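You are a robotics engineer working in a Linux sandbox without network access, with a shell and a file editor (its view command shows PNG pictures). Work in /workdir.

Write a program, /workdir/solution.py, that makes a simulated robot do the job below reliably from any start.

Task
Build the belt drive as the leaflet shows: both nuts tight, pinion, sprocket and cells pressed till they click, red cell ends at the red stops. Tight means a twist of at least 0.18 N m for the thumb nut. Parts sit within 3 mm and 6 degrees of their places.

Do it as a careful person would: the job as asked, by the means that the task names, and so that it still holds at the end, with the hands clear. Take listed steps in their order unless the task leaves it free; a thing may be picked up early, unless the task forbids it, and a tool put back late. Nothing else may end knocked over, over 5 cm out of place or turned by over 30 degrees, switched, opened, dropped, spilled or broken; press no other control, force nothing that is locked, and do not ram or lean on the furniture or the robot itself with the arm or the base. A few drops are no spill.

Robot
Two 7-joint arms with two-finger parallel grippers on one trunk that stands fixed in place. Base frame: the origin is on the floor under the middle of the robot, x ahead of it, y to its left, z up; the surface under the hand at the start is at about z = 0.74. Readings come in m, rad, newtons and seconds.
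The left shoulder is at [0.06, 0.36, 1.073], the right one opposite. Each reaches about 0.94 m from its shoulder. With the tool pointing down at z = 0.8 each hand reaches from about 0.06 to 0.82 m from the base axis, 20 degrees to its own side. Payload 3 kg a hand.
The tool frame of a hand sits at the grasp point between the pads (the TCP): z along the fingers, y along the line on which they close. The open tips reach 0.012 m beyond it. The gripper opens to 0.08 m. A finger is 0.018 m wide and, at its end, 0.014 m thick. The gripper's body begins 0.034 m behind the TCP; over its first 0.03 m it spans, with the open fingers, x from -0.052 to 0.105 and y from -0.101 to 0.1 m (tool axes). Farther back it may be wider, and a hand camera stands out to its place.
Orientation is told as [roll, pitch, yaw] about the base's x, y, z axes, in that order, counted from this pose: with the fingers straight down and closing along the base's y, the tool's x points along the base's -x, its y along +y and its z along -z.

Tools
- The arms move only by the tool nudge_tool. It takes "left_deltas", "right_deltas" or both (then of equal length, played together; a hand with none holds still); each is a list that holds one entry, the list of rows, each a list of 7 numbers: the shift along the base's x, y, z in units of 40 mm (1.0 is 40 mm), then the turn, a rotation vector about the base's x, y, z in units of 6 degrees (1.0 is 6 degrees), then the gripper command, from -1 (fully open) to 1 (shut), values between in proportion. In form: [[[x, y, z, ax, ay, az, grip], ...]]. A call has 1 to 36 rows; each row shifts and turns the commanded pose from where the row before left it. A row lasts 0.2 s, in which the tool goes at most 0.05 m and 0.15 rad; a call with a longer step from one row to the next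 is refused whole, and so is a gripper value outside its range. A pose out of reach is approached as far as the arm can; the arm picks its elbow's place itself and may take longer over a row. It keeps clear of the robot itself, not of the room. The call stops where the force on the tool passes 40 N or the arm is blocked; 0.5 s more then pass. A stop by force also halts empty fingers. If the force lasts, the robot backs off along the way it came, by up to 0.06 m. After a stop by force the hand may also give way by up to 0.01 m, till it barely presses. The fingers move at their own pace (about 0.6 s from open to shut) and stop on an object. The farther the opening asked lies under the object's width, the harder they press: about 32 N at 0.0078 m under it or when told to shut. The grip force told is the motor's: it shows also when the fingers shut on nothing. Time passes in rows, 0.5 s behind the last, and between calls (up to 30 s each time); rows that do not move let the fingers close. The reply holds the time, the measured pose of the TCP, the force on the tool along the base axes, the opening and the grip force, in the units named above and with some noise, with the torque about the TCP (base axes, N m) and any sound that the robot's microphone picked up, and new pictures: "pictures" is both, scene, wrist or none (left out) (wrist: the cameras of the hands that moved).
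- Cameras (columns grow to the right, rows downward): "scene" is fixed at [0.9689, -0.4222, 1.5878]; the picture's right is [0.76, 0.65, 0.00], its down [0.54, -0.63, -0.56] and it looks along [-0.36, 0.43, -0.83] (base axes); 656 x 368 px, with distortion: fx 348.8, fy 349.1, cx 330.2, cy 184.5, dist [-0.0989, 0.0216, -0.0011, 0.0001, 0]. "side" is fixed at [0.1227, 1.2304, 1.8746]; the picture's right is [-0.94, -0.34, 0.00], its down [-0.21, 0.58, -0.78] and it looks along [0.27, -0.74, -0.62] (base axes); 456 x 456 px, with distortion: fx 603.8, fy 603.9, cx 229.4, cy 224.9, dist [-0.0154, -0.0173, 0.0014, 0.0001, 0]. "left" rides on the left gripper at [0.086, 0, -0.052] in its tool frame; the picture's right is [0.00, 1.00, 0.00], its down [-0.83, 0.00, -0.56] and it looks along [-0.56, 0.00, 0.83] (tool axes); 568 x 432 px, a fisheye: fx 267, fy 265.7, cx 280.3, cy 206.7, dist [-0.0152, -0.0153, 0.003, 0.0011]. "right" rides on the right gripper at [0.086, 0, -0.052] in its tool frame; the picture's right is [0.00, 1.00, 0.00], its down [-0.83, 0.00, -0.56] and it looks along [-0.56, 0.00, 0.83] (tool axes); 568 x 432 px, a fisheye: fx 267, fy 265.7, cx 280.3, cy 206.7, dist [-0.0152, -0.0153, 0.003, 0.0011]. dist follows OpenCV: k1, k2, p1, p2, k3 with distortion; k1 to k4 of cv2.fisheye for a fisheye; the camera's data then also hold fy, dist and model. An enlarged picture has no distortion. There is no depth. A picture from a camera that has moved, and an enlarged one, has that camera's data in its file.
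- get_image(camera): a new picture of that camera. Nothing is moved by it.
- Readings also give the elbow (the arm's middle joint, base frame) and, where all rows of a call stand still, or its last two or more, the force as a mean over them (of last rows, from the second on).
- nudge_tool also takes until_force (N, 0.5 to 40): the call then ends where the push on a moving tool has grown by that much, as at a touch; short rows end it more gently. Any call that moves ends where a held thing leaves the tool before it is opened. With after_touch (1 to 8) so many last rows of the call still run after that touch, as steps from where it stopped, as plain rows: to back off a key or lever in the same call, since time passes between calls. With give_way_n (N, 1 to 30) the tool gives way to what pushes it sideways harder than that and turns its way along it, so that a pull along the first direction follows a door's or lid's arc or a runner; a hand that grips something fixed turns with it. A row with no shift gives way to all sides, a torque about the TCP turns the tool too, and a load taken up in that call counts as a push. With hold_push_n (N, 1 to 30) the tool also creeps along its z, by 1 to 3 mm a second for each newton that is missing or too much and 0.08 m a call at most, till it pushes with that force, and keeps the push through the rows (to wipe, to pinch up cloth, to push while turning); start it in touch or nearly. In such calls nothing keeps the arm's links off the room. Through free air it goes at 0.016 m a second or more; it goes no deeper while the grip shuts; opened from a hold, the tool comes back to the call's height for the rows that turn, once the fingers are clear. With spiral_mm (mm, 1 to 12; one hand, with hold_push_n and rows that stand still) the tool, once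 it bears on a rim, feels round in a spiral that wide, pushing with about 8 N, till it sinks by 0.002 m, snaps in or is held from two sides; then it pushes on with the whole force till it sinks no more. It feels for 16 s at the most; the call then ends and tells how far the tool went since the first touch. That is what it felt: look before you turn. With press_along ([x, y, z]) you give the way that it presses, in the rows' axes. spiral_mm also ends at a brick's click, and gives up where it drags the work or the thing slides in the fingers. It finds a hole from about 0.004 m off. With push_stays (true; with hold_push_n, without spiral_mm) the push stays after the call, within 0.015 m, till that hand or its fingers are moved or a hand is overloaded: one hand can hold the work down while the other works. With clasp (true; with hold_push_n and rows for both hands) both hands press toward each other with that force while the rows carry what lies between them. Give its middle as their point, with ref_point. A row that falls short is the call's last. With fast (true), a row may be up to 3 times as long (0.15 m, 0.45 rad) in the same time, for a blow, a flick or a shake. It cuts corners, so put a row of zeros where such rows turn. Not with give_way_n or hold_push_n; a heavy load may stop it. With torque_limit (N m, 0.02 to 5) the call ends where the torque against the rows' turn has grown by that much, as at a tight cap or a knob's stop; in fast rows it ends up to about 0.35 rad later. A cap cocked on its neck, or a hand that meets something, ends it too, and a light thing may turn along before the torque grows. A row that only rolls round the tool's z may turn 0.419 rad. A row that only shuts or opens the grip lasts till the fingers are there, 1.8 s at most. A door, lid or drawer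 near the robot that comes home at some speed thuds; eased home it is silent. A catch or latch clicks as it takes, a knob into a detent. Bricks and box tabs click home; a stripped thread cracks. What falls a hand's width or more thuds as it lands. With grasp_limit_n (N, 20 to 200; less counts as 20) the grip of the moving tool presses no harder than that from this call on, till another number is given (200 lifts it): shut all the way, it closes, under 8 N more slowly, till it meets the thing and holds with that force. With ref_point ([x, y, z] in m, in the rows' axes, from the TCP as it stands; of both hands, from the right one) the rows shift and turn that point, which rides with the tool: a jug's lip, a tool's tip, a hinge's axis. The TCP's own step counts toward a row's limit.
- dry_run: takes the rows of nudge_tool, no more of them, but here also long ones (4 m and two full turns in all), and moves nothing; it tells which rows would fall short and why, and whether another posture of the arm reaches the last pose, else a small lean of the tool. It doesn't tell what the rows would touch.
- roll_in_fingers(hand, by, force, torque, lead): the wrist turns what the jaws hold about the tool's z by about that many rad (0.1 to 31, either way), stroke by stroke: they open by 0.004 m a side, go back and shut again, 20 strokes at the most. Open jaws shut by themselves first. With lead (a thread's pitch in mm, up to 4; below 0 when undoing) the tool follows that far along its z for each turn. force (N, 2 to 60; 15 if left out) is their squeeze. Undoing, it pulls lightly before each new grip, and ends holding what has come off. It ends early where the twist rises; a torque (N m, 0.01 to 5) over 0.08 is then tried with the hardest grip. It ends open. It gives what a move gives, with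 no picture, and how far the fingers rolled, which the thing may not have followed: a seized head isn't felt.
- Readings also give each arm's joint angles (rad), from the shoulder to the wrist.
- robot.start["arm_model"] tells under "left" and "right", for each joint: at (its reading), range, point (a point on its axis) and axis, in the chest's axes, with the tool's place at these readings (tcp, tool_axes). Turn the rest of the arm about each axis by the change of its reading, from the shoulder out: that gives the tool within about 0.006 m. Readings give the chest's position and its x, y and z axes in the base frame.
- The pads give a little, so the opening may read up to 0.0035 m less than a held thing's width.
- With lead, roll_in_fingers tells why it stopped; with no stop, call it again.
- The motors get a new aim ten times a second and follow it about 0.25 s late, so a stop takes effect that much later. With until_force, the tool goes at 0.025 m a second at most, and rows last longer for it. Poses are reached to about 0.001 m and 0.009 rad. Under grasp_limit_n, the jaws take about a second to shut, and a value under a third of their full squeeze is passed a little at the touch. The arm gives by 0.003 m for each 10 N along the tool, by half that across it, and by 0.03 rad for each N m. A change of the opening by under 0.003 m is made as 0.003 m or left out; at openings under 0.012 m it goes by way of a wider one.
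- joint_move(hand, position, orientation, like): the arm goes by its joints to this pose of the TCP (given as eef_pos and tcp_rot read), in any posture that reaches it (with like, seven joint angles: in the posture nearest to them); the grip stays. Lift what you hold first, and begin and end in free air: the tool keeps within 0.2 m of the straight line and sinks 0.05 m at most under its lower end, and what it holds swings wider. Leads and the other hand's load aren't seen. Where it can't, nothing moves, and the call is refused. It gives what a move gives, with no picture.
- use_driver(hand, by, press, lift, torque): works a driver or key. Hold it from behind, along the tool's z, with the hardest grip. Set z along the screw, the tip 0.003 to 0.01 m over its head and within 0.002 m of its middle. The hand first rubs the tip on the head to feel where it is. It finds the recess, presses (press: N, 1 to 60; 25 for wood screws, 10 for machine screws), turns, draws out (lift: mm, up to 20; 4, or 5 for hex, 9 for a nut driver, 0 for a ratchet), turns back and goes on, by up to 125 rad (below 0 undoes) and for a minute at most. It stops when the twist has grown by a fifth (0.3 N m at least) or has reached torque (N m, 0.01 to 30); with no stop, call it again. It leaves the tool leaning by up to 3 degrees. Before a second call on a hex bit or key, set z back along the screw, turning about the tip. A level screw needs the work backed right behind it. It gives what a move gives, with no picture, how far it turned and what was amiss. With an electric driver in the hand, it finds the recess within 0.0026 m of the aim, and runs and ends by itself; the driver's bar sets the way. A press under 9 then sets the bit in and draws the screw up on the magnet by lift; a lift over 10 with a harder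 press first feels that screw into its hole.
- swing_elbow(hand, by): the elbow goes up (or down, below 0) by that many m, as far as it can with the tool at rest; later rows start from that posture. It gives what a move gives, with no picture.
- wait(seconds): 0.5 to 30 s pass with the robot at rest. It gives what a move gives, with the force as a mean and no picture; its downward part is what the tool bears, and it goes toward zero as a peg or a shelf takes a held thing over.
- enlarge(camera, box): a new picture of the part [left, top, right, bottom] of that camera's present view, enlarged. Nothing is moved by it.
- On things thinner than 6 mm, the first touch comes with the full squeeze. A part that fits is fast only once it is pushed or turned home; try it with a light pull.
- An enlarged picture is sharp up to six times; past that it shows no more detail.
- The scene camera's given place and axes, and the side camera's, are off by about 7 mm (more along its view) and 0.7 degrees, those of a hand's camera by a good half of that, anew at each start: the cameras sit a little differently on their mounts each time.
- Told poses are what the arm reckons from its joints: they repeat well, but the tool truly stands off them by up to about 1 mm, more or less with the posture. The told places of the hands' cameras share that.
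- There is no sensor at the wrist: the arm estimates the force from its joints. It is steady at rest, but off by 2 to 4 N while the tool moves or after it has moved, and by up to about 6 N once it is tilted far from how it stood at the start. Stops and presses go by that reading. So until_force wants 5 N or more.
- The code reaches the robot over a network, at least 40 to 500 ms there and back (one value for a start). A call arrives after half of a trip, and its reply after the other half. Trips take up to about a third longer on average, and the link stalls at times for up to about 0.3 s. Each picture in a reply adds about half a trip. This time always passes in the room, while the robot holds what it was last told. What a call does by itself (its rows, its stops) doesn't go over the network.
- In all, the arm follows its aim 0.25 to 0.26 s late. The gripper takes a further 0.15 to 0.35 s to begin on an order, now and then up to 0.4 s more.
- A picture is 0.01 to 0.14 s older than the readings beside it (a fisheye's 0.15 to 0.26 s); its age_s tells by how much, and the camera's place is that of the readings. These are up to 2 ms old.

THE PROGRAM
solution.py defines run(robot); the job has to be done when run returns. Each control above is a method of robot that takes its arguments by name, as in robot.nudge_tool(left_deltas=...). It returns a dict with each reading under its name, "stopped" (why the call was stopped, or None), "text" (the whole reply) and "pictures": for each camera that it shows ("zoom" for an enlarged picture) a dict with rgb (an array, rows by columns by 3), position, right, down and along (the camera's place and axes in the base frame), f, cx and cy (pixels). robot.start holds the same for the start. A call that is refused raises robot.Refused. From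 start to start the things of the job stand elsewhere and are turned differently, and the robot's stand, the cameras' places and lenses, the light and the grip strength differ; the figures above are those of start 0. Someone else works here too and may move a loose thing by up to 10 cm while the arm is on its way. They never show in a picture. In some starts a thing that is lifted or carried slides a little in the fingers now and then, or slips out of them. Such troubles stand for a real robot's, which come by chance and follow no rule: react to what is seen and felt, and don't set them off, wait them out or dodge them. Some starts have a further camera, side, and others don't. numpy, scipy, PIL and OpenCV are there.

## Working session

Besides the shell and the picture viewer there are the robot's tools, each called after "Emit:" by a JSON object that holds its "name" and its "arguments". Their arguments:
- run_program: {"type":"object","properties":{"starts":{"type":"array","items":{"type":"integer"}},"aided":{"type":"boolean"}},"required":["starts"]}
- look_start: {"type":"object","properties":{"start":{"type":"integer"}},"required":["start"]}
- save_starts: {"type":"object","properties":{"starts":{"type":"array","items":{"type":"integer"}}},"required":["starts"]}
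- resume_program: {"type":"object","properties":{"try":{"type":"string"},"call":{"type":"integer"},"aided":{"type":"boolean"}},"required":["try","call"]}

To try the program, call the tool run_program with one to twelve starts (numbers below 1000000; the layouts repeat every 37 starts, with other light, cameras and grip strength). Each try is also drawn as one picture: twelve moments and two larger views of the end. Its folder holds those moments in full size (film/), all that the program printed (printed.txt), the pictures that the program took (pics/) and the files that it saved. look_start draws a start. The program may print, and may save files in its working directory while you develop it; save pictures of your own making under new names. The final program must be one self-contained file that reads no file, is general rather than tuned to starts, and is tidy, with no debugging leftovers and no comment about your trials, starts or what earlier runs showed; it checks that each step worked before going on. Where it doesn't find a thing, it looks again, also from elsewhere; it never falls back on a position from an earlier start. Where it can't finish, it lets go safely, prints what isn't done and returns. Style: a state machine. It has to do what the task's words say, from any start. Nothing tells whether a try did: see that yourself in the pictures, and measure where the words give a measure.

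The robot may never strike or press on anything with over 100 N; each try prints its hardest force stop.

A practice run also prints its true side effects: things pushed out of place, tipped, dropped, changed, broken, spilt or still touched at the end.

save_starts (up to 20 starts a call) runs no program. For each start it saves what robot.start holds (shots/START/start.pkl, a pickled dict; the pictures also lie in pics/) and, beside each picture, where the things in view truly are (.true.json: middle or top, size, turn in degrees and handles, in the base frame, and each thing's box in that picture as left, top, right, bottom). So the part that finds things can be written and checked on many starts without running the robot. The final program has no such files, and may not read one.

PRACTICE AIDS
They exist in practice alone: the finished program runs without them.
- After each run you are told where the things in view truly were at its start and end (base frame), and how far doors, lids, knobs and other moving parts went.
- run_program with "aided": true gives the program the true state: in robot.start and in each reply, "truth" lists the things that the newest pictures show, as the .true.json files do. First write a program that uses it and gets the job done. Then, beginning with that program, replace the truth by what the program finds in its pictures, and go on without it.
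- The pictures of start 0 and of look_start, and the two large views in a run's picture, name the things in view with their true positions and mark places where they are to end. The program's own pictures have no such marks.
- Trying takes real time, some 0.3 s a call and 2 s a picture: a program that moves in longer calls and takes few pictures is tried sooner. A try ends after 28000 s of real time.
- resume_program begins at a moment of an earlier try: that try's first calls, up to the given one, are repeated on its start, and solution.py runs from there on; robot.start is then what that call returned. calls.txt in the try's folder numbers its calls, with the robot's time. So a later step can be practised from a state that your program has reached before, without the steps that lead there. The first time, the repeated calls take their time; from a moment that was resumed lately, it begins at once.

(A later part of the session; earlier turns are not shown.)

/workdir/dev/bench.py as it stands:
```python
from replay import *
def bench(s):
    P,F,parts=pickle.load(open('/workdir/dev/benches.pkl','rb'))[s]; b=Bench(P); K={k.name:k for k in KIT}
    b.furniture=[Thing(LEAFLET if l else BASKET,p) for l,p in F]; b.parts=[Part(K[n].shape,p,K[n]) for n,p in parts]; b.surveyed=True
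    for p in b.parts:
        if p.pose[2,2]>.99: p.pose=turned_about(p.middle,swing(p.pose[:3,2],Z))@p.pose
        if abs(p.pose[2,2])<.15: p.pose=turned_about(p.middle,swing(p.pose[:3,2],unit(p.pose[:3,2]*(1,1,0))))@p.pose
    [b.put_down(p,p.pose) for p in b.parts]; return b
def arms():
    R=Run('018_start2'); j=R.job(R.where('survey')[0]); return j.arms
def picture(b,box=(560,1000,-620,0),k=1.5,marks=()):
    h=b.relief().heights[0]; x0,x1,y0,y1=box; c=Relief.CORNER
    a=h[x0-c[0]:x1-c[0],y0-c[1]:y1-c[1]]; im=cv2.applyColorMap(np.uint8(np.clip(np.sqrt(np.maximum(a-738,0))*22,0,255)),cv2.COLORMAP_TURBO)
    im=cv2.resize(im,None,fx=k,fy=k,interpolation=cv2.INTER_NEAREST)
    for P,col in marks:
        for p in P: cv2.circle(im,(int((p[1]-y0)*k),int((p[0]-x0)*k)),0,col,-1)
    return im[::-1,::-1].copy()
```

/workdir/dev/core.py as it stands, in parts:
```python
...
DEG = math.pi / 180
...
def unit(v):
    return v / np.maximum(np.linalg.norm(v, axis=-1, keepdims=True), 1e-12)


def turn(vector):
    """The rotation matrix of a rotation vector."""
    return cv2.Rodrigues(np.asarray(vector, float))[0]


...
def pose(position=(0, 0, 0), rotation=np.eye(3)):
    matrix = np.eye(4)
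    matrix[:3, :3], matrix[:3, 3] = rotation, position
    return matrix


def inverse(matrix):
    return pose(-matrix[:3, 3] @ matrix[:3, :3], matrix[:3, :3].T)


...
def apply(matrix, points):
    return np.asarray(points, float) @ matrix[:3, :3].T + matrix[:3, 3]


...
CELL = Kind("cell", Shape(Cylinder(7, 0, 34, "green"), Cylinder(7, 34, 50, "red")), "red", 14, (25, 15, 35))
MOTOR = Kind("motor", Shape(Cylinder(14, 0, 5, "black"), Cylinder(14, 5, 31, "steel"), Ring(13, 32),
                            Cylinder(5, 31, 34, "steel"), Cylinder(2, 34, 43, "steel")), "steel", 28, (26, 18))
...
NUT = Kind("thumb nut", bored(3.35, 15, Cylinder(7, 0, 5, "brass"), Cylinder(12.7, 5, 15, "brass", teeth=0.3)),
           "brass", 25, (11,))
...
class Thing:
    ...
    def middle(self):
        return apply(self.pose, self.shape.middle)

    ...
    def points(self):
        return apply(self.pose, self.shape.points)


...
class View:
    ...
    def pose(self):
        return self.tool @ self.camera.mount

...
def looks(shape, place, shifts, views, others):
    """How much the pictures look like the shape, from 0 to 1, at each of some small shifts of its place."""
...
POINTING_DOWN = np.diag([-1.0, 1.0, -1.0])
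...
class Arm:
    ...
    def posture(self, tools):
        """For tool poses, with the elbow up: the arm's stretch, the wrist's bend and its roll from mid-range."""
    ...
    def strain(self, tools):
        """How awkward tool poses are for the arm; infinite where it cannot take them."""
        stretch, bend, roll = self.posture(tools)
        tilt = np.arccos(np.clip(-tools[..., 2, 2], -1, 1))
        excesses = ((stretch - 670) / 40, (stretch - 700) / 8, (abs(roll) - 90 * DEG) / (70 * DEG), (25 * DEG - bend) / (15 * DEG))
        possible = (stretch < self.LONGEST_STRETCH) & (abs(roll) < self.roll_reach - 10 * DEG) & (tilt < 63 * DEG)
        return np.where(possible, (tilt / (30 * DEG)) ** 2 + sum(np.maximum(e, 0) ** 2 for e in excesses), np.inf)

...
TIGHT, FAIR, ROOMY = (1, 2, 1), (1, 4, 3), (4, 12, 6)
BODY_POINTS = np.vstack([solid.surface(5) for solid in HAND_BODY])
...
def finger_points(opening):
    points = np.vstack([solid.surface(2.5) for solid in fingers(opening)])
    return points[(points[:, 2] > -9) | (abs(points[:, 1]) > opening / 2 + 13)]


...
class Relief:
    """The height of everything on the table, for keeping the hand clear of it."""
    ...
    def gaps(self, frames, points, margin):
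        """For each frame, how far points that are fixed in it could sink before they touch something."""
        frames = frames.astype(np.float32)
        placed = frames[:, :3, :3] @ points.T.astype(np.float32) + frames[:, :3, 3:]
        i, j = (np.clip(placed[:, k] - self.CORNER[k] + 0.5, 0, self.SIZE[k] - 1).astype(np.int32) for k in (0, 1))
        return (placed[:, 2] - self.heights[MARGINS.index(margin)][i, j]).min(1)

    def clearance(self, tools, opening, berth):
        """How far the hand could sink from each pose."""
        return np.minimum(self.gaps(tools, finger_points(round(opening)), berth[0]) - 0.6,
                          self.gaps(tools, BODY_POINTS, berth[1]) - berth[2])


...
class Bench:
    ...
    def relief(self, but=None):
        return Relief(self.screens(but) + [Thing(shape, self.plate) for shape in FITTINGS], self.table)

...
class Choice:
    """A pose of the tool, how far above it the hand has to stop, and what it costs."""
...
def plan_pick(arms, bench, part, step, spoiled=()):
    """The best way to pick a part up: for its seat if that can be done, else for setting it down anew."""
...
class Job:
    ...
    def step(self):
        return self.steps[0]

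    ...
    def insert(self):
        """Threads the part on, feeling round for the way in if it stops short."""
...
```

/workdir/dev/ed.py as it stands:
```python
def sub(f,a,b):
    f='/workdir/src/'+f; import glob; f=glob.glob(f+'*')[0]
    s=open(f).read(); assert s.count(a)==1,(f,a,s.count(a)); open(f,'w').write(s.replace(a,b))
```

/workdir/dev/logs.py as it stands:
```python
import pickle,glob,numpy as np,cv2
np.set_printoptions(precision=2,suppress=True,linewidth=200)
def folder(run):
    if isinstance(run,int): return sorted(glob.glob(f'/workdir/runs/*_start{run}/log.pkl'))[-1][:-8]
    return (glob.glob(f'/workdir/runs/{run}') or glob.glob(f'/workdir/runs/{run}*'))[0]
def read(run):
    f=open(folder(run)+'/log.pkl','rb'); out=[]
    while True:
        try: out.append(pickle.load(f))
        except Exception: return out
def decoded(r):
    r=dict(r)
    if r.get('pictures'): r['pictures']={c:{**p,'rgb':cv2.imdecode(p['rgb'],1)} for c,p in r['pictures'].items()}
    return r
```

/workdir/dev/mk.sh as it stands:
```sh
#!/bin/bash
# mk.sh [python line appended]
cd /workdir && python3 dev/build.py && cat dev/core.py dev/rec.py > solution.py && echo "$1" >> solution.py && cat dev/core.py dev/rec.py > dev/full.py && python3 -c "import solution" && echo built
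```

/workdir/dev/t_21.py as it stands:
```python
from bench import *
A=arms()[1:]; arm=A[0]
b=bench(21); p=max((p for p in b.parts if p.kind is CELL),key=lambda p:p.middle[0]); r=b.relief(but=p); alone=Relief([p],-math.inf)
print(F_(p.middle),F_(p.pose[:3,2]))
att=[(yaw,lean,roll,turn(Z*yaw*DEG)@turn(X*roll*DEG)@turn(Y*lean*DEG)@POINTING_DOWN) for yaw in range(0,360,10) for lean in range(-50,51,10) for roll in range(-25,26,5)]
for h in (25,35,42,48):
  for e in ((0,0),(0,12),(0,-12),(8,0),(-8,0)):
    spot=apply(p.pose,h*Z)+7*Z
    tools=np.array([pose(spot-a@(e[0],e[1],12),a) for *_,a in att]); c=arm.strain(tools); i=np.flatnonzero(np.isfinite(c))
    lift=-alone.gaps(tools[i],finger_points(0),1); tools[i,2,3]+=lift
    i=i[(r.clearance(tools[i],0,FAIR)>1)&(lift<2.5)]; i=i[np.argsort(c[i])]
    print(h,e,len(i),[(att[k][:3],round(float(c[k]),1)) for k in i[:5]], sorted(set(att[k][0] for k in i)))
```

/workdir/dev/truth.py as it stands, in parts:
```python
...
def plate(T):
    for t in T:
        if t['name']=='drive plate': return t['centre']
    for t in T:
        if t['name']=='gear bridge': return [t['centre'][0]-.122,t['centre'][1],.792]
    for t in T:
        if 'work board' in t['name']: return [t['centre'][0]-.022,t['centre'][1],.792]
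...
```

```bash
cd /workdir; python3 - <<'EOF'
import sys; sys.path.insert(0,'dev')
from ed import sub
sub('60_plan','''    if abs(grasp.lean) > step.lean + 2:
        return Choice()
''','''    if abs(grasp.lean) > step.lean + 2 or (step.kind is NUT and math.hypot(*grasp.tool[:2, 3]) > 1.5):
        return Choice()
''')
sub('55_bench','''        self.plate, self.furniture, self.parts, self.surveyed = plate, [], [], False
''','''        self.plate, self.furniture, self.parts, self.surveyed = plate, [], [], False
        self.refuted = []
''')
sub('55_bench','''                    if all(np.linalg.norm(middle - part.middle) > 9 for part in self.parts):
''','''                    if any(part.kind is kind and np.linalg.norm(middle - part.middle) < 15 for part in self.refuted):
                        sighting.score = min(sighting.score, least_score(kind) + 0.01)
                    if all(np.linalg.norm(middle - part.middle) > 9 for part in self.parts):
''')
sub('55_bench','''def convincing(kind, sighting):
    """Steel mirrors what is round it, so less is asked of the motor's looks."""
    return sighting.score > (0.42 if kind is MOTOR else 0.5)
''','''def least_score(kind):
    """Steel mirrors what is round it, so less is asked of the motor's looks."""
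    return 0.42 if kind is MOTOR else 0.5


def convincing(kind, sighting):
    return sighting.score > least_score(kind)
''')
sub('70_job','''is no longer where it was.")
''','''is no longer where it was.")
            self.bench.refuted.append(part)
''')
sub('70_job','if self.searches > 4:','if self.searches > MOST_SEARCHES:')
sub('70_job','MOST_ATTEMPTS = 20','MOST_ATTEMPTS, MOST_SEARCHES = 20, 6')
EOF
dev/mk.sh "TWIST=True"; cd dev; cat > /tmp/p21.py <<'EOF'
from bench import *
A=arms(); b=bench(21)
for p in b.parts: print(p.kind.name,F_(p.middle),F_(apply(inverse(b.plate),p.middle)),F_(p.pose[:3,2]))
print(F_(b.plate[:3,3]),[F_(f.middle) for f in b.furniture],[F_(a.shoulder) for a in A])
py=int(b.plate[1,3])
cv2.imwrite('/tmp/b21.png',picture(b,(760,1000,py-450,py-200),3))
EOF
PYTHONPATH=. python3 /tmp/p21.py; ls ../runs | grep -E "start(21|58|95|132)$"
```

```text
built
019_start21
020_start132Traceback (most recent call last):
  File "/tmp/p21.py", line 1, in <module>
    from bench import *
  File "/workdir/dev/bench.py", line 1, in <module>
    from replay import *
  File "/workdir/dev/replay.py", line 1, in <module>
    import full, functools
  File "/workdir/dev/full.py", line 16, in <module>
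    import cv2
ModuleNotFoundError: No module named 'cv2'
```

View /tmp/b21.png

```text
The path /tmp/b21.png does not exist. Please provide a valid path.
```

```bash
cd /workdir/dev; echo $PYTHONPATH; cp /tmp/p21.py t_21.py; python3 t_21.py
```

```text
bridge (781.0,92.6,761.5) (123.1,-0.8,0.5) (-0.0,0.0,1.0)
white gear (720.7,-169.1,761.6) (62.6,-262.4,0.6) (-0.2,0.0,1.0)
yellow gear (791.8,-45.0,757.0) (133.8,-138.4,-4.0) (-0.0,-0.0,1.0)
blue gear (544.2,-62.2,766.0) (-113.8,-155.5,5.0) (-0.0,-0.0,1.0)
sprocket (585.6,-207.9,756.5) (-72.5,-301.2,-4.5) (-0.0,-0.0,1.0)
motor (538.4,269.1,770.5) (-119.4,175.8,9.5) (-0.0,0.0,1.0)
cell (809.4,-108.5,755.9) (151.4,-201.9,-5.1) (0.6,0.8,-0.0)
cell (885.5,-247.2,746.9) (227.4,-340.7,-14.1) (0.6,0.8,-0.0)
thumb nut (717.8,291.8,756.5) (60.0,198.4,-4.5) (0.0,-0.0,1.0)
thumb nut (811.9,316.7,756.5) (154.1,223.2,-4.5) (-0.0,0.0,1.0)
white bush (686.8,350.5,762.0) (29.0,257.1,1.0) (0.0,-0.0,1.0)
yellow bush (741.9,178.7,766.0) (84.0,85.3,5.0) (-0.0,-0.0,1.0)
blue bush (766.7,306.2,770.0) (108.9,212.8,9.0) (0.0,0.0,1.0)
pinion (594.0,317.6,762.0) (-63.8,224.2,1.0) (0.0,-0.0,1.0)
(657.9,93.4,761.0) ['(936.5,213.6,871.8)', '(782.4,-401.2,780.0)'] ['(59.9,360.0,1072.9)', '(59.9,-360.0,1072.9)']
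```

View /tmp/b21.png

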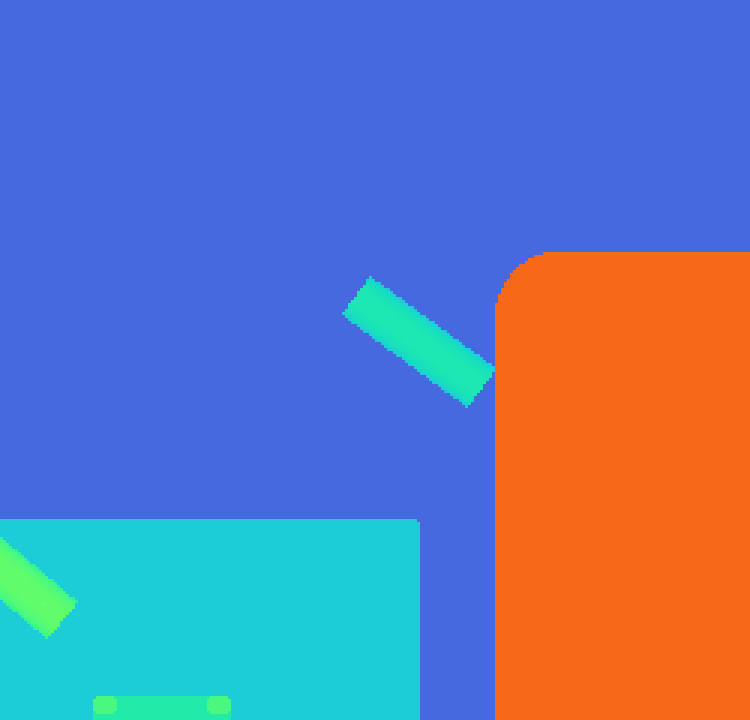

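```bash
cd /workdir/dev; cat > t_21.py <<'EOF'
from bench import *
A=arms(); b=bench(21); part=[p for p in b.parts if p.kind is CELL][1]
ev,but,alone=b.relief(), b.relief(but=part), Relief([part], -math.inf)
rng=np.random.default_rng(0)
heading = math.atan2(part.pose[1, 2], part.pose[0, 2])
for arm in A:
  for eighth in (2,3,1):
    way = turn(Z * (heading + eighth * 45 * DEG)) @ X
    frame = pose((*part.middle[:2], part.points[:, 2].min() + 1), turn(Z * math.atan2(way[1], way[0])))
    res=[]
    for opening in (0,80):
        tips=finger_points(opening); T=[];I=[]
        for i in range(40000):
            yaw,lean,roll=rng.uniform(0,360),rng.uniform(-58,58),rng.uniform(-25,25); aside=rng.uniform(-26,26); behind=rng.uniform(8,20)
            att=turn(Z*yaw*DEG)@turn(X*roll*DEG)@turn(Y*lean*DEG)@POINTING_DOWN
            s=rng.choice((-1,1)); pts=(tips[tips[:,1]*s>0] if opening else tips)@att.T; toe=pts[pts[:,2]<pts[:,2].min()+6]
            T.append(frame@pose((-behind,aside,0))@pose(-np.array([toe[:,0].max(),toe[:,1].mean(),toe[:,2].min()]),att)); I.append((yaw,lean,roll,aside,behind,s))
        T=np.array(T);I=np.array(I); st=arm.strain(T); ok=np.isfinite(st)&(ev.gaps(T,BODY_POINTS[::50],2)>-12); T,I,st=T[ok],I[ok],st[ok]
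        if not len(T): continue
        for berth in (FAIR,TIGHT):
            U=T.copy(); U[:,2,3]+=1-ev.clearance(U,opening,berth)
            bites=-alone.gaps(pose(15*way)@U,tips,1); k=np.flatnonzero(bites>5); k=k[np.argsort(st[k]-bites[k])][:4]
            print(arm.name,eighth,F_(way),opening,berth,(bites>5).sum())
            for i in k: print('     ',F_(I[i]),'strain %.1f bite %.1f st %.0f'%(st[i],bites[i],arm.posture(U[i])[0]),'y',F_(U[i,:3,1]),'z',F_(U[i,:3,2]))
EOF
time python3 t_21.py
```

```text
right 2 (-0.8,0.6,0.0) 80 (1, 4, 3) 0
right 2 (-0.8,0.6,0.0) 80 (1, 2, 1) 0
right 3 (-1.0,-0.2,0.0) 0 (1, 4, 3) 0
right 3 (-1.0,-0.2,0.0) 0 (1, 2, 1) 0
right 3 (-1.0,-0.2,0.0) 80 (1, 4, 3) 0
right 3 (-1.0,-0.2,0.0) 80 (1, 2, 1) 0
right 1 (-0.2,1.0,0.0) 0 (1, 4, 3) 0
right 1 (-0.2,1.0,0.0) 0 (1, 2, 1) 0
right 1 (-0.2,1.0,0.0) 80 (1, 4, 3) 0
right 1 (-0.2,1.0,0.0) 80 (1, 2, 1) 0
real	1m25.299s
user	1m22.568s
sys	0m2.172s
```

```bash
cd /workdir/dev; cat > t_21.py <<'EOF'
from bench import *
A=arms(); b=bench(21); part=[p for p in b.parts if p.kind is CELL][1]
ev,but,alone=b.relief(), b.relief(but=part), Relief([part], -math.inf)
rng=np.random.default_rng(0)
heading = math.atan2(part.pose[1, 2], part.pose[0, 2])
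arm=A[1]
way = turn(Z * (heading + 2 * 45 * DEG)) @ X
frame = pose((*part.middle[:2], part.points[:, 2].max()), turn(Z * math.atan2(way[1], way[0])))
for opening in (0,80):
        tips=finger_points(opening); T=[];I=[]
        for i in range(60000):
            yaw,lean,roll=rng.uniform(0,360),rng.uniform(-58,58),rng.uniform(-35,35); aside=rng.uniform(-24,24); behind=rng.uniform(-2,6)
            att=turn(Z*yaw*DEG)@turn(X*roll*DEG)@turn(Y*lean*DEG)@POINTING_DOWN
            s=rng.choice((-1,1)); pts=(tips[tips[:,1]*s>0] if opening else tips)@att.T; toe=pts[pts[:,2]<pts[:,2].min()+1.5]
            T.append(frame@pose((-behind,aside,0))@pose(-np.array([toe[:,0].mean(),toe[:,1].mean(),toe[:,2].min()]),att)); I.append((yaw,lean,roll,aside,behind,s))
        T=np.array(T);I=np.array(I); st=arm.strain(T); ok=np.isfinite(st)&(ev.gaps(T,BODY_POINTS[::50],2)>-12); T,I,st=T[ok],I[ok],st[ok]
        if not len(T): continue
        for berth in (FAIR,TIGHT):
            c=but.clearance(T,opening,berth); k=np.flatnonzero(c>1); 
            print(opening,berth,len(k))
            for i in k[np.argsort(st[k]+abs(I[k,3])/3)][:8]: print('     ',F_(I[i]),'strain %.1f clear %.1f st %.0f'%(st[i],c[i],arm.posture(T[i])[0]),'y',F_(T[i,:3,1]),'z',F_(T[i,:3,2]))
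EOF
time python3 t_21.py
```

```text
0 (1, 4, 3) 0
0 (1, 2, 1) 0
80 (1, 4, 3) 7
      (313.3,23.7,-34.4,-3.6,3.2,1.0) strain 5.3 clear 6.1 st 712 y (-0.8,-0.1,-0.6) z (0.6,-0.3,-0.8)
      (326.0,25.2,-33.8,-10.6,-1.5,1.0) strain 3.2 clear 6.1 st 706 y (-0.8,-0.3,-0.6) z (0.6,-0.2,-0.8)
      (326.9,29.7,-33.0,-8.1,3.0,1.0) strain 4.3 clear 4.8 st 709 y (-0.8,-0.3,-0.5) z (0.6,-0.3,-0.7)
      (342.5,44.9,-28.0,-11.6,-1.7,1.0) strain 4.4 clear 1.1 st 706 y (-0.7,-0.5,-0.5) z (0.7,-0.4,-0.6)
      (335.8,40.8,-29.2,-8.2,1.7,1.0) strain 5.6 clear 2.5 st 711 y (-0.8,-0.4,-0.5) z (0.6,-0.4,-0.7)
      (340.2,43.4,-31.9,-14.0,4.8,1.0) strain 4.9 clear 1.3 st 708 y (-0.7,-0.5,-0.5) z (0.7,-0.4,-0.6)
      (332.4,27.4,-34.6,-21.2,2.9,1.0) strain 4.6 clear 11.2 st 710 y (-0.7,-0.4,-0.6) z (0.7,-0.2,-0.7)
80 (1, 2, 1) 18
      (127.0,1.6,33.7,-0.6,0.3,-1.0) strain 2.7 clear 1.2 st 701 y (0.8,0.0,0.6) z (0.6,0.0,-0.8)
      (306.6,22.5,-1.2,7.2,-0.7,-1.0) strain 3.8 clear 2.9 st 712 y (-1.0,-0.0,-0.0) z (0.0,-0.4,-0.9)
      (313.3,23.7,-34.4,-3.6,3.2,1.0) strain 5.3 clear 8.1 st 712 y (-0.8,-0.1,-0.6) z (0.6,-0.3,-0.8)
      (326.0,25.2,-33.8,-10.6,-1.5,1.0) strain 3.2 clear 8.1 st 706 y (-0.8,-0.3,-0.6) z (0.6,-0.2,-0.8)
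      (326.9,29.7,-33.0,-8.1,3.0,1.0) strain 4.3 clear 6.8 st 709 y (-0.8,-0.3,-0.5) z (0.6,-0.3,-0.7)
      (310.2,7.6,-31.7,-9.5,-1.0,1.0) strain 4.9 clear 1.1 st 713 y (-0.8,-0.1,-0.5) z (0.5,-0.1,-0.8)
      (342.5,44.9,-28.0,-11.6,-1.7,1.0) strain 4.4 clear 3.1 st 706 y (-0.7,-0.5,-0.5) z (0.7,-0.4,-0.6)
      (335.8,40.8,-29.2,-8.2,1.7,1.0) strain 5.6 clear 4.5 st 711 y (-0.8,-0.4,-0.5) z (0.6,-0.4,-0.7)
real	0m20.566s
user	0m20.062s
sys	0m0.866s
```

```bash
cd /workdir; python3 - <<'EOF'
import sys; sys.path.insert(0,'dev')
from ed import sub
sub('60_plan','range(-40, 41, 10), range(-24, 25, 6))','range(-40, 41, 10), range(-36, 37, 6))')
sub('60_plan','''(0, 16, -16) if breadth''','''(0, 9, -9, 18, -18) if breadth''')
sub('60_plan','asides, (12, 22, 32))','asides, (8, 12, 22, 32))')
sub('60_plan','''        possible = (costs < 30) & (everything.gaps(tools, BODY_POINTS[::50], FAIR[1]) > -12)
        tools, costs = tools[possible], costs[possible]
''','''        best = np.argsort(costs)[:(costs < 30).sum()]
        best = best[everything.gaps(tools[best], BODY_POINTS[::50], FAIR[1]) > -8][:300]
        tools, costs = tools[best], costs[best]
''')
sub('60_plan','zip(costs[bites > 5], tools[bites > 5])','zip(costs[bites > 4], tools[bites > 4])')
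EOF
dev/mk.sh "TWIST=True"; cd dev; (timeout 500 python3 t_push.py 21 9 12 24 > /tmp/a.txt 2>&1 &  timeout 500 python3 t_push.py 27 31 33 16 22 > /tmp/b.txt 2>&1; wait); cat /tmp/a.txt /tmp/b.txt
```

```text
built
21 cell        (227,-341,-14) axis (0.6,0.8,-0.0) cost 43.4 r lean 0 skew 0 z(0.4,-0.4,-0.8) y(-0.9,0.1,-0.5) st 692 PUSH80(19.8,3.0,0.0) 8s
21 cell        (242,-338,-14) axis (0.6,0.8,-0.0) cost 42.4 r lean 0 skew 0 z(0.7,-0.2,-0.7) y(-0.6,-0.8,-0.3) st 699 PUSH80(16.1,-11.8,0.0) 7s
21 cell        (254,-347,-14) axis (0.6,0.8,-0.0) cost inf 4s
 9 cell        (150,-327,-5) axis (1.0,-0.3,0.0) cost 25.2 r lean 0 skew 0 z(-0.2,-0.2,-1.0) y(1.0,0.0,-0.2) st 651 PUSH80(17.7,67.7,0.0) 20s
 9 cell        (166,-264,-5) axis (1.0,-0.3,0.0) cost 7.1 r lean -90 skew 0 z(-0.0,-0.1,-1.0) y(0.3,1.0,-0.1) st 693  1s
12 cell        (177,-271,-14) axis (-0.1,-1.0,-0.0) cost 30.6 r lean 0 skew 0 z(0.6,-0.1,-0.8) y(-0.1,-1.0,0.0) st 635 PUSH80(5.9,69.7,0.0) 22s
12 cell        (183,-206,-14) axis (-0.1,-1.0,-0.0) cost 19.7 r lean inf skew 0 z(0.3,-0.0,-1.0) y(0.1,1.0,0.0) st 695  1s
24 cell        (209,-333,-14) axis (-0.4,-0.9,0.0) cost 31.5 r lean 0 skew 0 z(0.4,-0.4,-0.8) y(-0.9,0.2,-0.5) st 706 PUSH80(-13.3,37.7,0.0) 17s
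24 cell        (198,-300,-14) axis (-0.4,-0.9,0.0) cost 12.8 r lean -80 skew 0 z(0.1,0.2,-1.0) y(0.9,-0.4,0.0) st 703  1s
27 cell        (186,-293,-14) axis (-0.0,-1.0,-0.0) cost 27.6 r lean 0 skew 0 z(-0.1,0.2,-1.0) y(1.0,-0.0,-0.1) st 667 PUSH80(20.0,-0.4,0.0) 28s
27 cell        (201,-294,-14) axis (-0.0,-1.0,-0.0) cost 6.3 r lean -90 skew 0 z(0.1,-0.0,-1.0) y(1.0,-0.0,0.1) st 702  0s
31 white gear  (176,-285,-7) axis (0.3,-0.0,1.0) cost 21.6 r lean 0 skew 0 z(0.3,-0.0,-0.9) y(0.0,1.0,0.0) st 649 PUSH80(0.0,70.0,0.0) 4s
31 white gear  (176,-220,-7) axis (0.3,-0.0,1.0) cost 1.9 r lean -20 skew 0 z(0.1,0.0,-1.0) y(-0.1,1.0,0.0) st 697  0s
33 white gear  (186,-294,-9) axis (0.2,-0.0,1.0) cost 23.5 r lean 0 skew 0 z(0.2,-0.4,-0.9) y(0.0,0.9,-0.4) st 692 PUSH0(0.0,70.0,0.0) 5s
33 white gear  (186,-229,-9) axis (0.2,-0.0,1.0) cost 1.8 r lean -20 skew 0 z(0.2,0.1,-1.0) y(-0.2,1.0,0.0) st 691  0s
16 yellow bush (184,-33,-15) axis (-1.0,0.2,0.0) cost 27.5 l lean 0 skew 0 z(0.5,-0.1,-0.9) y(-0.2,-1.0,0.0) st 709 PUSH0(10.6,69.2,0.0) 17s
16 yellow bush (194,32,-15) axis (-1.0,0.2,0.0) cost 11.3 l lean -60 skew 0 z(0.5,-0.1,-0.9) y(-0.2,-1.0,0.0) st 677  1s
22 cell        (136,-315,-5) axis (0.5,-0.9,0.0) cost 19.5 r lean 120 skew 0 z(0.2,-0.4,-0.9) y(-0.9,-0.5,0.0) st 642  1s
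```

```bash
cd /workdir/dev; cat > t_21.py <<'EOF'
from bench import *
A=arms(); b=bench(21); part=[p for p in b.parts if p.kind is CELL][1]
ev,but,alone=b.relief(), b.relief(but=part), Relief([part], -math.inf)
rng=np.random.default_rng(0)
heading = math.atan2(part.pose[1, 2], part.pose[0, 2])
arm=A[1]
for e in (2,3):
  way = turn(Z * (heading + e * 45 * DEG)) @ X
  frame = pose((*part.middle[:2], part.points[:, 2].min()+1), turn(Z * math.atan2(way[1], way[0])))
  for opening in (80,):
        tips=finger_points(opening); T=[];I=[]
        for i in range(100000):
            yaw,lean,roll=rng.uniform(290,360),rng.uniform(0,58),rng.uniform(-45,5); aside=rng.uniform(-24,24); behind=rng.uniform(3,14)
            att=turn(Z*yaw*DEG)@turn(X*roll*DEG)@turn(Y*lean*DEG)@POINTING_DOWN
            s=rng.choice((-1,1)); pts=(tips[tips[:,1]*s>0] if opening else tips)@att.T; toe=pts[pts[:,2]<pts[:,2].min()+6]
            T.append(frame@pose((-behind,aside,0))@pose(-np.array([toe[:,0].max(),toe[:,1].mean(),toe[:,2].min()]),att)); I.append((yaw,lean,roll,aside,behind,s))
        T=np.array(T);I=np.array(I); st=arm.strain(T); ok=np.isfinite(st)&(ev.gaps(T,BODY_POINTS[::50],2)>-14); T,I,st=T[ok],I[ok],st[ok]
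        for berth in (FAIR,TIGHT):
            U=T.copy(); U[:,2,3]+=1-ev.clearance(U,opening,berth)
            bites=-alone.gaps(pose(10*way)@U,tips,1); k=np.flatnonzero((bites>2)&np.isfinite(arm.strain(U))); k=k[np.argsort(st[k]-bites[k])][:6]
            print(arm.name,e,F_(way),opening,berth,(bites>2).sum())
            for i in k: print('     ',F_(I[i]),'strain %.1f bite %.1f st %.0f'%(st[i],bites[i],arm.posture(U[i])[0]),'y',F_(U[i,:3,1]),'z',F_(U[i,:3,2]),F_([but.clearance(pose(d*way)@U[i][None],80,berth)[0] for d in (0,10,20,40)]))
EOF
time python3 t_21.py
```

```text
right 2 (-0.8,0.6,0.0) 80 (1, 4, 3) 92
      (307.2,18.9,-38.3,5.1,6.2,1.0) strain 4.3 bite 6.6 st 708 y (-0.8,-0.0,-0.6) z (0.6,-0.3,-0.7) (2.0,-2.7,-2.7,-2.7)
      (309.6,18.8,-40.3,-2.6,6.4,1.0) strain 4.6 bite 6.8 st 708 y (-0.8,-0.0,-0.6) z (0.6,-0.3,-0.7) (1.7,-4.9,-4.9,-4.9)
      (318.9,19.8,-42.0,-13.4,9.0,1.0) strain 5.3 bite 7.1 st 710 y (-0.7,-0.2,-0.7) z (0.7,-0.2,-0.7) (1.0,-1.4,-8.0,-8.0)
      (315.9,18.5,-43.7,-14.1,6.0,1.0) strain 4.4 bite 5.7 st 706 y (-0.7,-0.1,-0.7) z (0.7,-0.2,-0.7) (1.6,-4.2,-7.4,-7.4)
      (302.7,15.7,-40.1,2.5,5.5,1.0) strain 4.0 bite 5.2 st 707 y (-0.8,0.0,-0.6) z (0.6,-0.3,-0.7) (1.0,-2.1,-2.1,-2.1)
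      (315.2,16.5,-43.2,-11.4,5.8,1.0) strain 3.9 bite 5.1 st 704 y (-0.7,-0.1,-0.7) z (0.7,-0.2,-0.7) (1.0,-2.3,-5.6,-5.6)
right 2 (-0.8,0.6,0.0) 80 (1, 2, 1) 169
      (307.2,20.4,-41.8,4.4,8.1,1.0) strain 3.7 bite 6.7 st 705 y (-0.7,-0.0,-0.7) z (0.6,-0.3,-0.7) (3.2,-5.8,-5.8,-5.8)
      (304.1,14.9,-41.8,5.1,7.5,1.0) strain 3.0 bite 6.0 st 702 y (-0.7,0.0,-0.7) z (0.6,-0.3,-0.7) (1.0,-2.7,-2.7,-2.7)
      (306.4,16.2,-44.9,0.8,6.3,1.0) strain 3.0 bite 6.0 st 697 y (-0.7,-0.0,-0.7) z (0.7,-0.3,-0.7) (1.2,-5.5,-6.4,-6.4)
      (314.2,20.3,-40.5,-3.5,7.8,1.0) strain 4.3 bite 7.3 st 707 y (-0.8,-0.1,-0.6) z (0.7,-0.3,-0.7) (3.7,-2.3,-4.7,-4.7)
      (300.9,18.2,-43.7,-0.2,8.2,1.0) strain 4.7 bite 7.5 st 708 y (-0.7,0.1,-0.7) z (0.6,-0.4,-0.7) (1.2,-3.4,-7.6,-7.6)
      (306.6,14.4,-42.0,2.5,6.5,1.0) strain 2.9 bite 5.6 st 700 y (-0.7,-0.0,-0.7) z (0.6,-0.2,-0.7) (1.0,-2.3,-2.3,-2.3)
right 3 (-1.0,-0.2,0.0) 80 (1, 4, 3) 3
      (318.6,55.8,-19.7,-23.3,13.8,1.0) strain 6.6 bite 5.7 st 709 y (-0.5,-0.8,-0.3) z (0.8,-0.3,-0.5) (1.0,-6.5,-6.5,-44.8)
      (320.8,50.1,-21.8,-23.9,12.9,1.0) strain 4.6 bite 3.2 st 704 y (-0.5,-0.8,-0.4) z (0.8,-0.2,-0.6) (5.0,-44.4,-47.8,-51.1)
      (290.9,38.3,-38.0,-4.9,13.1,1.0) strain 5.2 bite 2.6 st 706 y (-0.7,-0.4,-0.6) z (0.7,-0.3,-0.6) (1.7,-57.5,-57.5,-59.8)
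right 3 (-1.0,-0.2,0.0) 80 (1, 2, 1) 7
      (318.6,55.8,-19.7,-23.3,13.8,1.0) strain 6.6 bite 5.7 st 709 y (-0.5,-0.8,-0.3) z (0.8,-0.3,-0.5) (4.5,-2.0,-4.5,-4.5)
      (320.8,50.1,-21.8,-23.9,12.9,1.0) strain 4.6 bite 3.2 st 704 y (-0.5,-0.8,-0.4) z (0.8,-0.2,-0.6) (6.7,1.4,-42.4,-45.8)
      (316.5,52.9,-29.8,-20.5,13.8,1.0) strain 4.7 bite 2.3 st 701 y (-0.5,-0.7,-0.5) z (0.8,-0.2,-0.5) (1.3,-5.3,-49.7,-52.9)
      (290.9,38.3,-38.0,-4.9,13.1,1.0) strain 5.2 bite 2.6 st 706 y (-0.7,-0.4,-0.6) z (0.7,-0.3,-0.6) (3.7,-5.1,-55.5,-55.5)
      (291.7,41.2,-38.1,-5.2,10.7,1.0) strain 5.2 bite 2.1 st 705 y (-0.7,-0.4,-0.6) z (0.7,-0.3,-0.6) (2.3,-6.1,-6.1,-55.3)
      (290.2,41.3,-37.0,-4.2,9.8,1.0) strain 6.0 bite 2.0 st 708 y (-0.7,-0.4,-0.6) z (0.7,-0.4,-0.6) (3.4,-5.1,-5.1,-54.0)
real	0m33.750s
user	0m32.469s
sys	0m1.636s
```

```bash
cd /workdir; python3 - <<'EOF'
import sys; sys.path.insert(0,'dev')
from ed import sub
sub('60_plan','''    heading = math.atan2(start[1, 2], start[0, 2]) * (abs(start[2, 2]) < 0.5)
    for eighth, arm in itertools.product(range(8), arms):
        way = turn(Z * (heading + eighth * 45 * DEG)) @ X
''','''    lying = abs(start[2, 2]) < 0.5
    for eighth, arm in itertools.product(range(8), arms):
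        way = turn(Z * (lying * math.atan2(start[1, 2], start[0, 2]) + eighth * 45 * DEG)) @ X
        inward = unit(bench.plate[:3, 3] - part.middle) @ way
''')
sub('60_plan','''cost / 2 - unit(bench.plate[:3, 3] - part.middle) @ way * distance / 30
''','''cost / 2 + 5 * lying * (eighth % 2) - inward * distance / 30
''')
sub('60_plan','''                cost, part.pose = cost + min(plan_pick(arms, bench, part, step).cost, 50) / 3, start
''','''                cost += min(plan_pick(arms, bench, part, step).cost, 50 if inward > 0.3 else math.inf) / 3
                part.pose = start
''')
EOF
dev/mk.sh "TWIST=True"; cd dev; (timeout 500 python3 t_push.py 21 9 12 24 > /tmp/a.txt 2>&1 &  timeout 500 python3 t_push.py 27 31 33 16 22 > /tmp/b.txt 2>&1; wait); cat /tmp/a.txt /tmp/b.txt; python3 smoke.py 9 | tail -5
```

```text
built
21 cell        (227,-341,-14) axis (0.6,0.8,-0.0) cost inf 9s
 9 cell        (150,-327,-5) axis (1.0,-0.3,0.0) cost 25.2 r lean 0 skew 0 z(-0.2,-0.2,-1.0) y(1.0,0.0,-0.2) st 651 PUSH80(17.7,67.7,0.0) 26s
 9 cell        (166,-264,-5) axis (1.0,-0.3,0.0) cost 7.1 r lean -90 skew 0 z(-0.0,-0.1,-1.0) y(0.3,1.0,-0.1) st 693  1s
12 cell        (177,-271,-14) axis (-0.1,-1.0,-0.0) cost 30.6 r lean 0 skew 0 z(0.6,-0.1,-0.8) y(-0.1,-1.0,0.0) st 635 PUSH80(5.9,69.7,0.0) 21s
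12 cell        (183,-206,-14) axis (-0.1,-1.0,-0.0) cost 19.7 r lean inf skew 0 z(0.3,-0.0,-1.0) y(0.1,1.0,0.0) st 695  1s
24 cell        (209,-333,-14) axis (-0.4,-0.9,0.0) cost 34.1 r lean 0 skew 0 z(0.3,-0.1,-0.9) y(0.9,0.3,0.3) st 694 PUSH0(-8.7,-18.0,0.0) 15s
24 cell        (203,-346,-14) axis (-0.4,-0.9,0.0) cost 27.4 r lean 130 skew 40 z(0.2,-0.6,-0.8) y(-1.0,-0.2,-0.0) st 706  9s
27 cell        (186,-293,-14) axis (-0.0,-1.0,-0.0) cost 27.6 r lean 0 skew 0 z(-0.1,0.2,-1.0) y(1.0,-0.0,-0.1) st 667 PUSH80(20.0,-0.4,0.0) 27s
27 cell        (201,-294,-14) axis (-0.0,-1.0,-0.0) cost 6.3 r lean -90 skew 0 z(0.1,-0.0,-1.0) y(1.0,-0.0,0.1) st 702  1s
31 white gear  (176,-285,-7) axis (0.3,-0.0,1.0) cost 21.6 r lean 0 skew 0 z(0.3,-0.0,-0.9) y(0.0,1.0,0.0) st 649 PUSH80(0.0,70.0,0.0) 6s
31 white gear  (176,-220,-7) axis (0.3,-0.0,1.0) cost 1.9 r lean -20 skew 0 z(0.1,0.0,-1.0) y(-0.1,1.0,0.0) st 697  0s
33 white gear  (186,-294,-9) axis (0.2,-0.0,1.0) cost 23.5 r lean 0 skew 0 z(0.2,-0.4,-0.9) y(0.0,0.9,-0.4) st 692 PUSH0(0.0,70.0,0.0) 5s
33 white gear  (186,-229,-9) axis (0.2,-0.0,1.0) cost 1.8 r lean -20 skew 0 z(0.2,0.1,-1.0) y(-0.2,1.0,0.0) st 691  0s
16 yellow bush (184,-33,-15) axis (-1.0,0.2,0.0) cost 27.5 l lean 0 skew 0 z(0.5,-0.1,-0.9) y(-0.2,-1.0,0.0) st 709 PUSH0(10.6,69.2,0.0) 14s
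16 yellow bush (194,32,-15) axis (-1.0,0.2,0.0) cost 11.3 l lean -60 skew 0 z(0.5,-0.1,-0.9) y(-0.2,-1.0,0.0) st 677  1s
22 cell        (136,-315,-5) axis (0.5,-0.9,0.0) cost 19.5 r lean 120 skew 0 z(0.2,-0.4,-0.9) y(-0.9,-0.5,0.0) st 642  1s
      seated? 0.90 (0.0,0.0,0.0) rot(0.0,0.0,0.0)
Done: press the sprocket on.
[474] choose_part t761
[474] finish t761
764.3999999999997 475 57.965323591
```

```bash
cd /workdir; sed -i 's/5 \* lying \* (eighth % 2)/2 * lying * (eighth % 2)/' src/60_plan.py; dev/mk.sh "TWIST=True"; cd dev; timeout 500 python3 t_push.py 24 9 12 27
```

```text
built
24 cell        (209,-333,-14) axis (-0.4,-0.9,0.0) cost 33.5 r lean 0 skew 0 z(0.4,-0.4,-0.8) y(-0.9,0.2,-0.5) st 706 PUSH80(-13.3,37.7,0.0) 13s
24 cell        (198,-300,-14) axis (-0.4,-0.9,0.0) cost 12.8 r lean -80 skew 0 z(0.1,0.2,-1.0) y(0.9,-0.4,0.0) st 703  0s
 9 cell        (150,-327,-5) axis (1.0,-0.3,0.0) cost 25.2 r lean 0 skew 0 z(-0.2,-0.2,-1.0) y(1.0,0.0,-0.2) st 651 PUSH80(17.7,67.7,0.0) 16s
 9 cell        (166,-264,-5) axis (1.0,-0.3,0.0) cost 7.1 r lean -90 skew 0 z(-0.0,-0.1,-1.0) y(0.3,1.0,-0.1) st 693  1s
12 cell        (177,-271,-14) axis (-0.1,-1.0,-0.0) cost 30.6 r lean 0 skew 0 z(0.6,-0.1,-0.8) y(-0.1,-1.0,0.0) st 635 PUSH80(5.9,69.7,0.0) 15s
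12 cell        (183,-206,-14) axis (-0.1,-1.0,-0.0) cost 19.7 r lean inf skew 0 z(0.3,-0.0,-1.0) y(0.1,1.0,0.0) st 695  0s
27 cell        (186,-293,-14) axis (-0.0,-1.0,-0.0) cost 27.6 r lean 0 skew 0 z(-0.1,0.2,-1.0) y(1.0,-0.0,-0.1) st 667 PUSH80(20.0,-0.4,0.0) 17s
27 cell        (201,-294,-14) axis (-0.0,-1.0,-0.0) cost 6.3 r lean -90 skew 0 z(0.1,-0.0,-1.0) y(1.0,-0.0,0.1) st 702  0s
```

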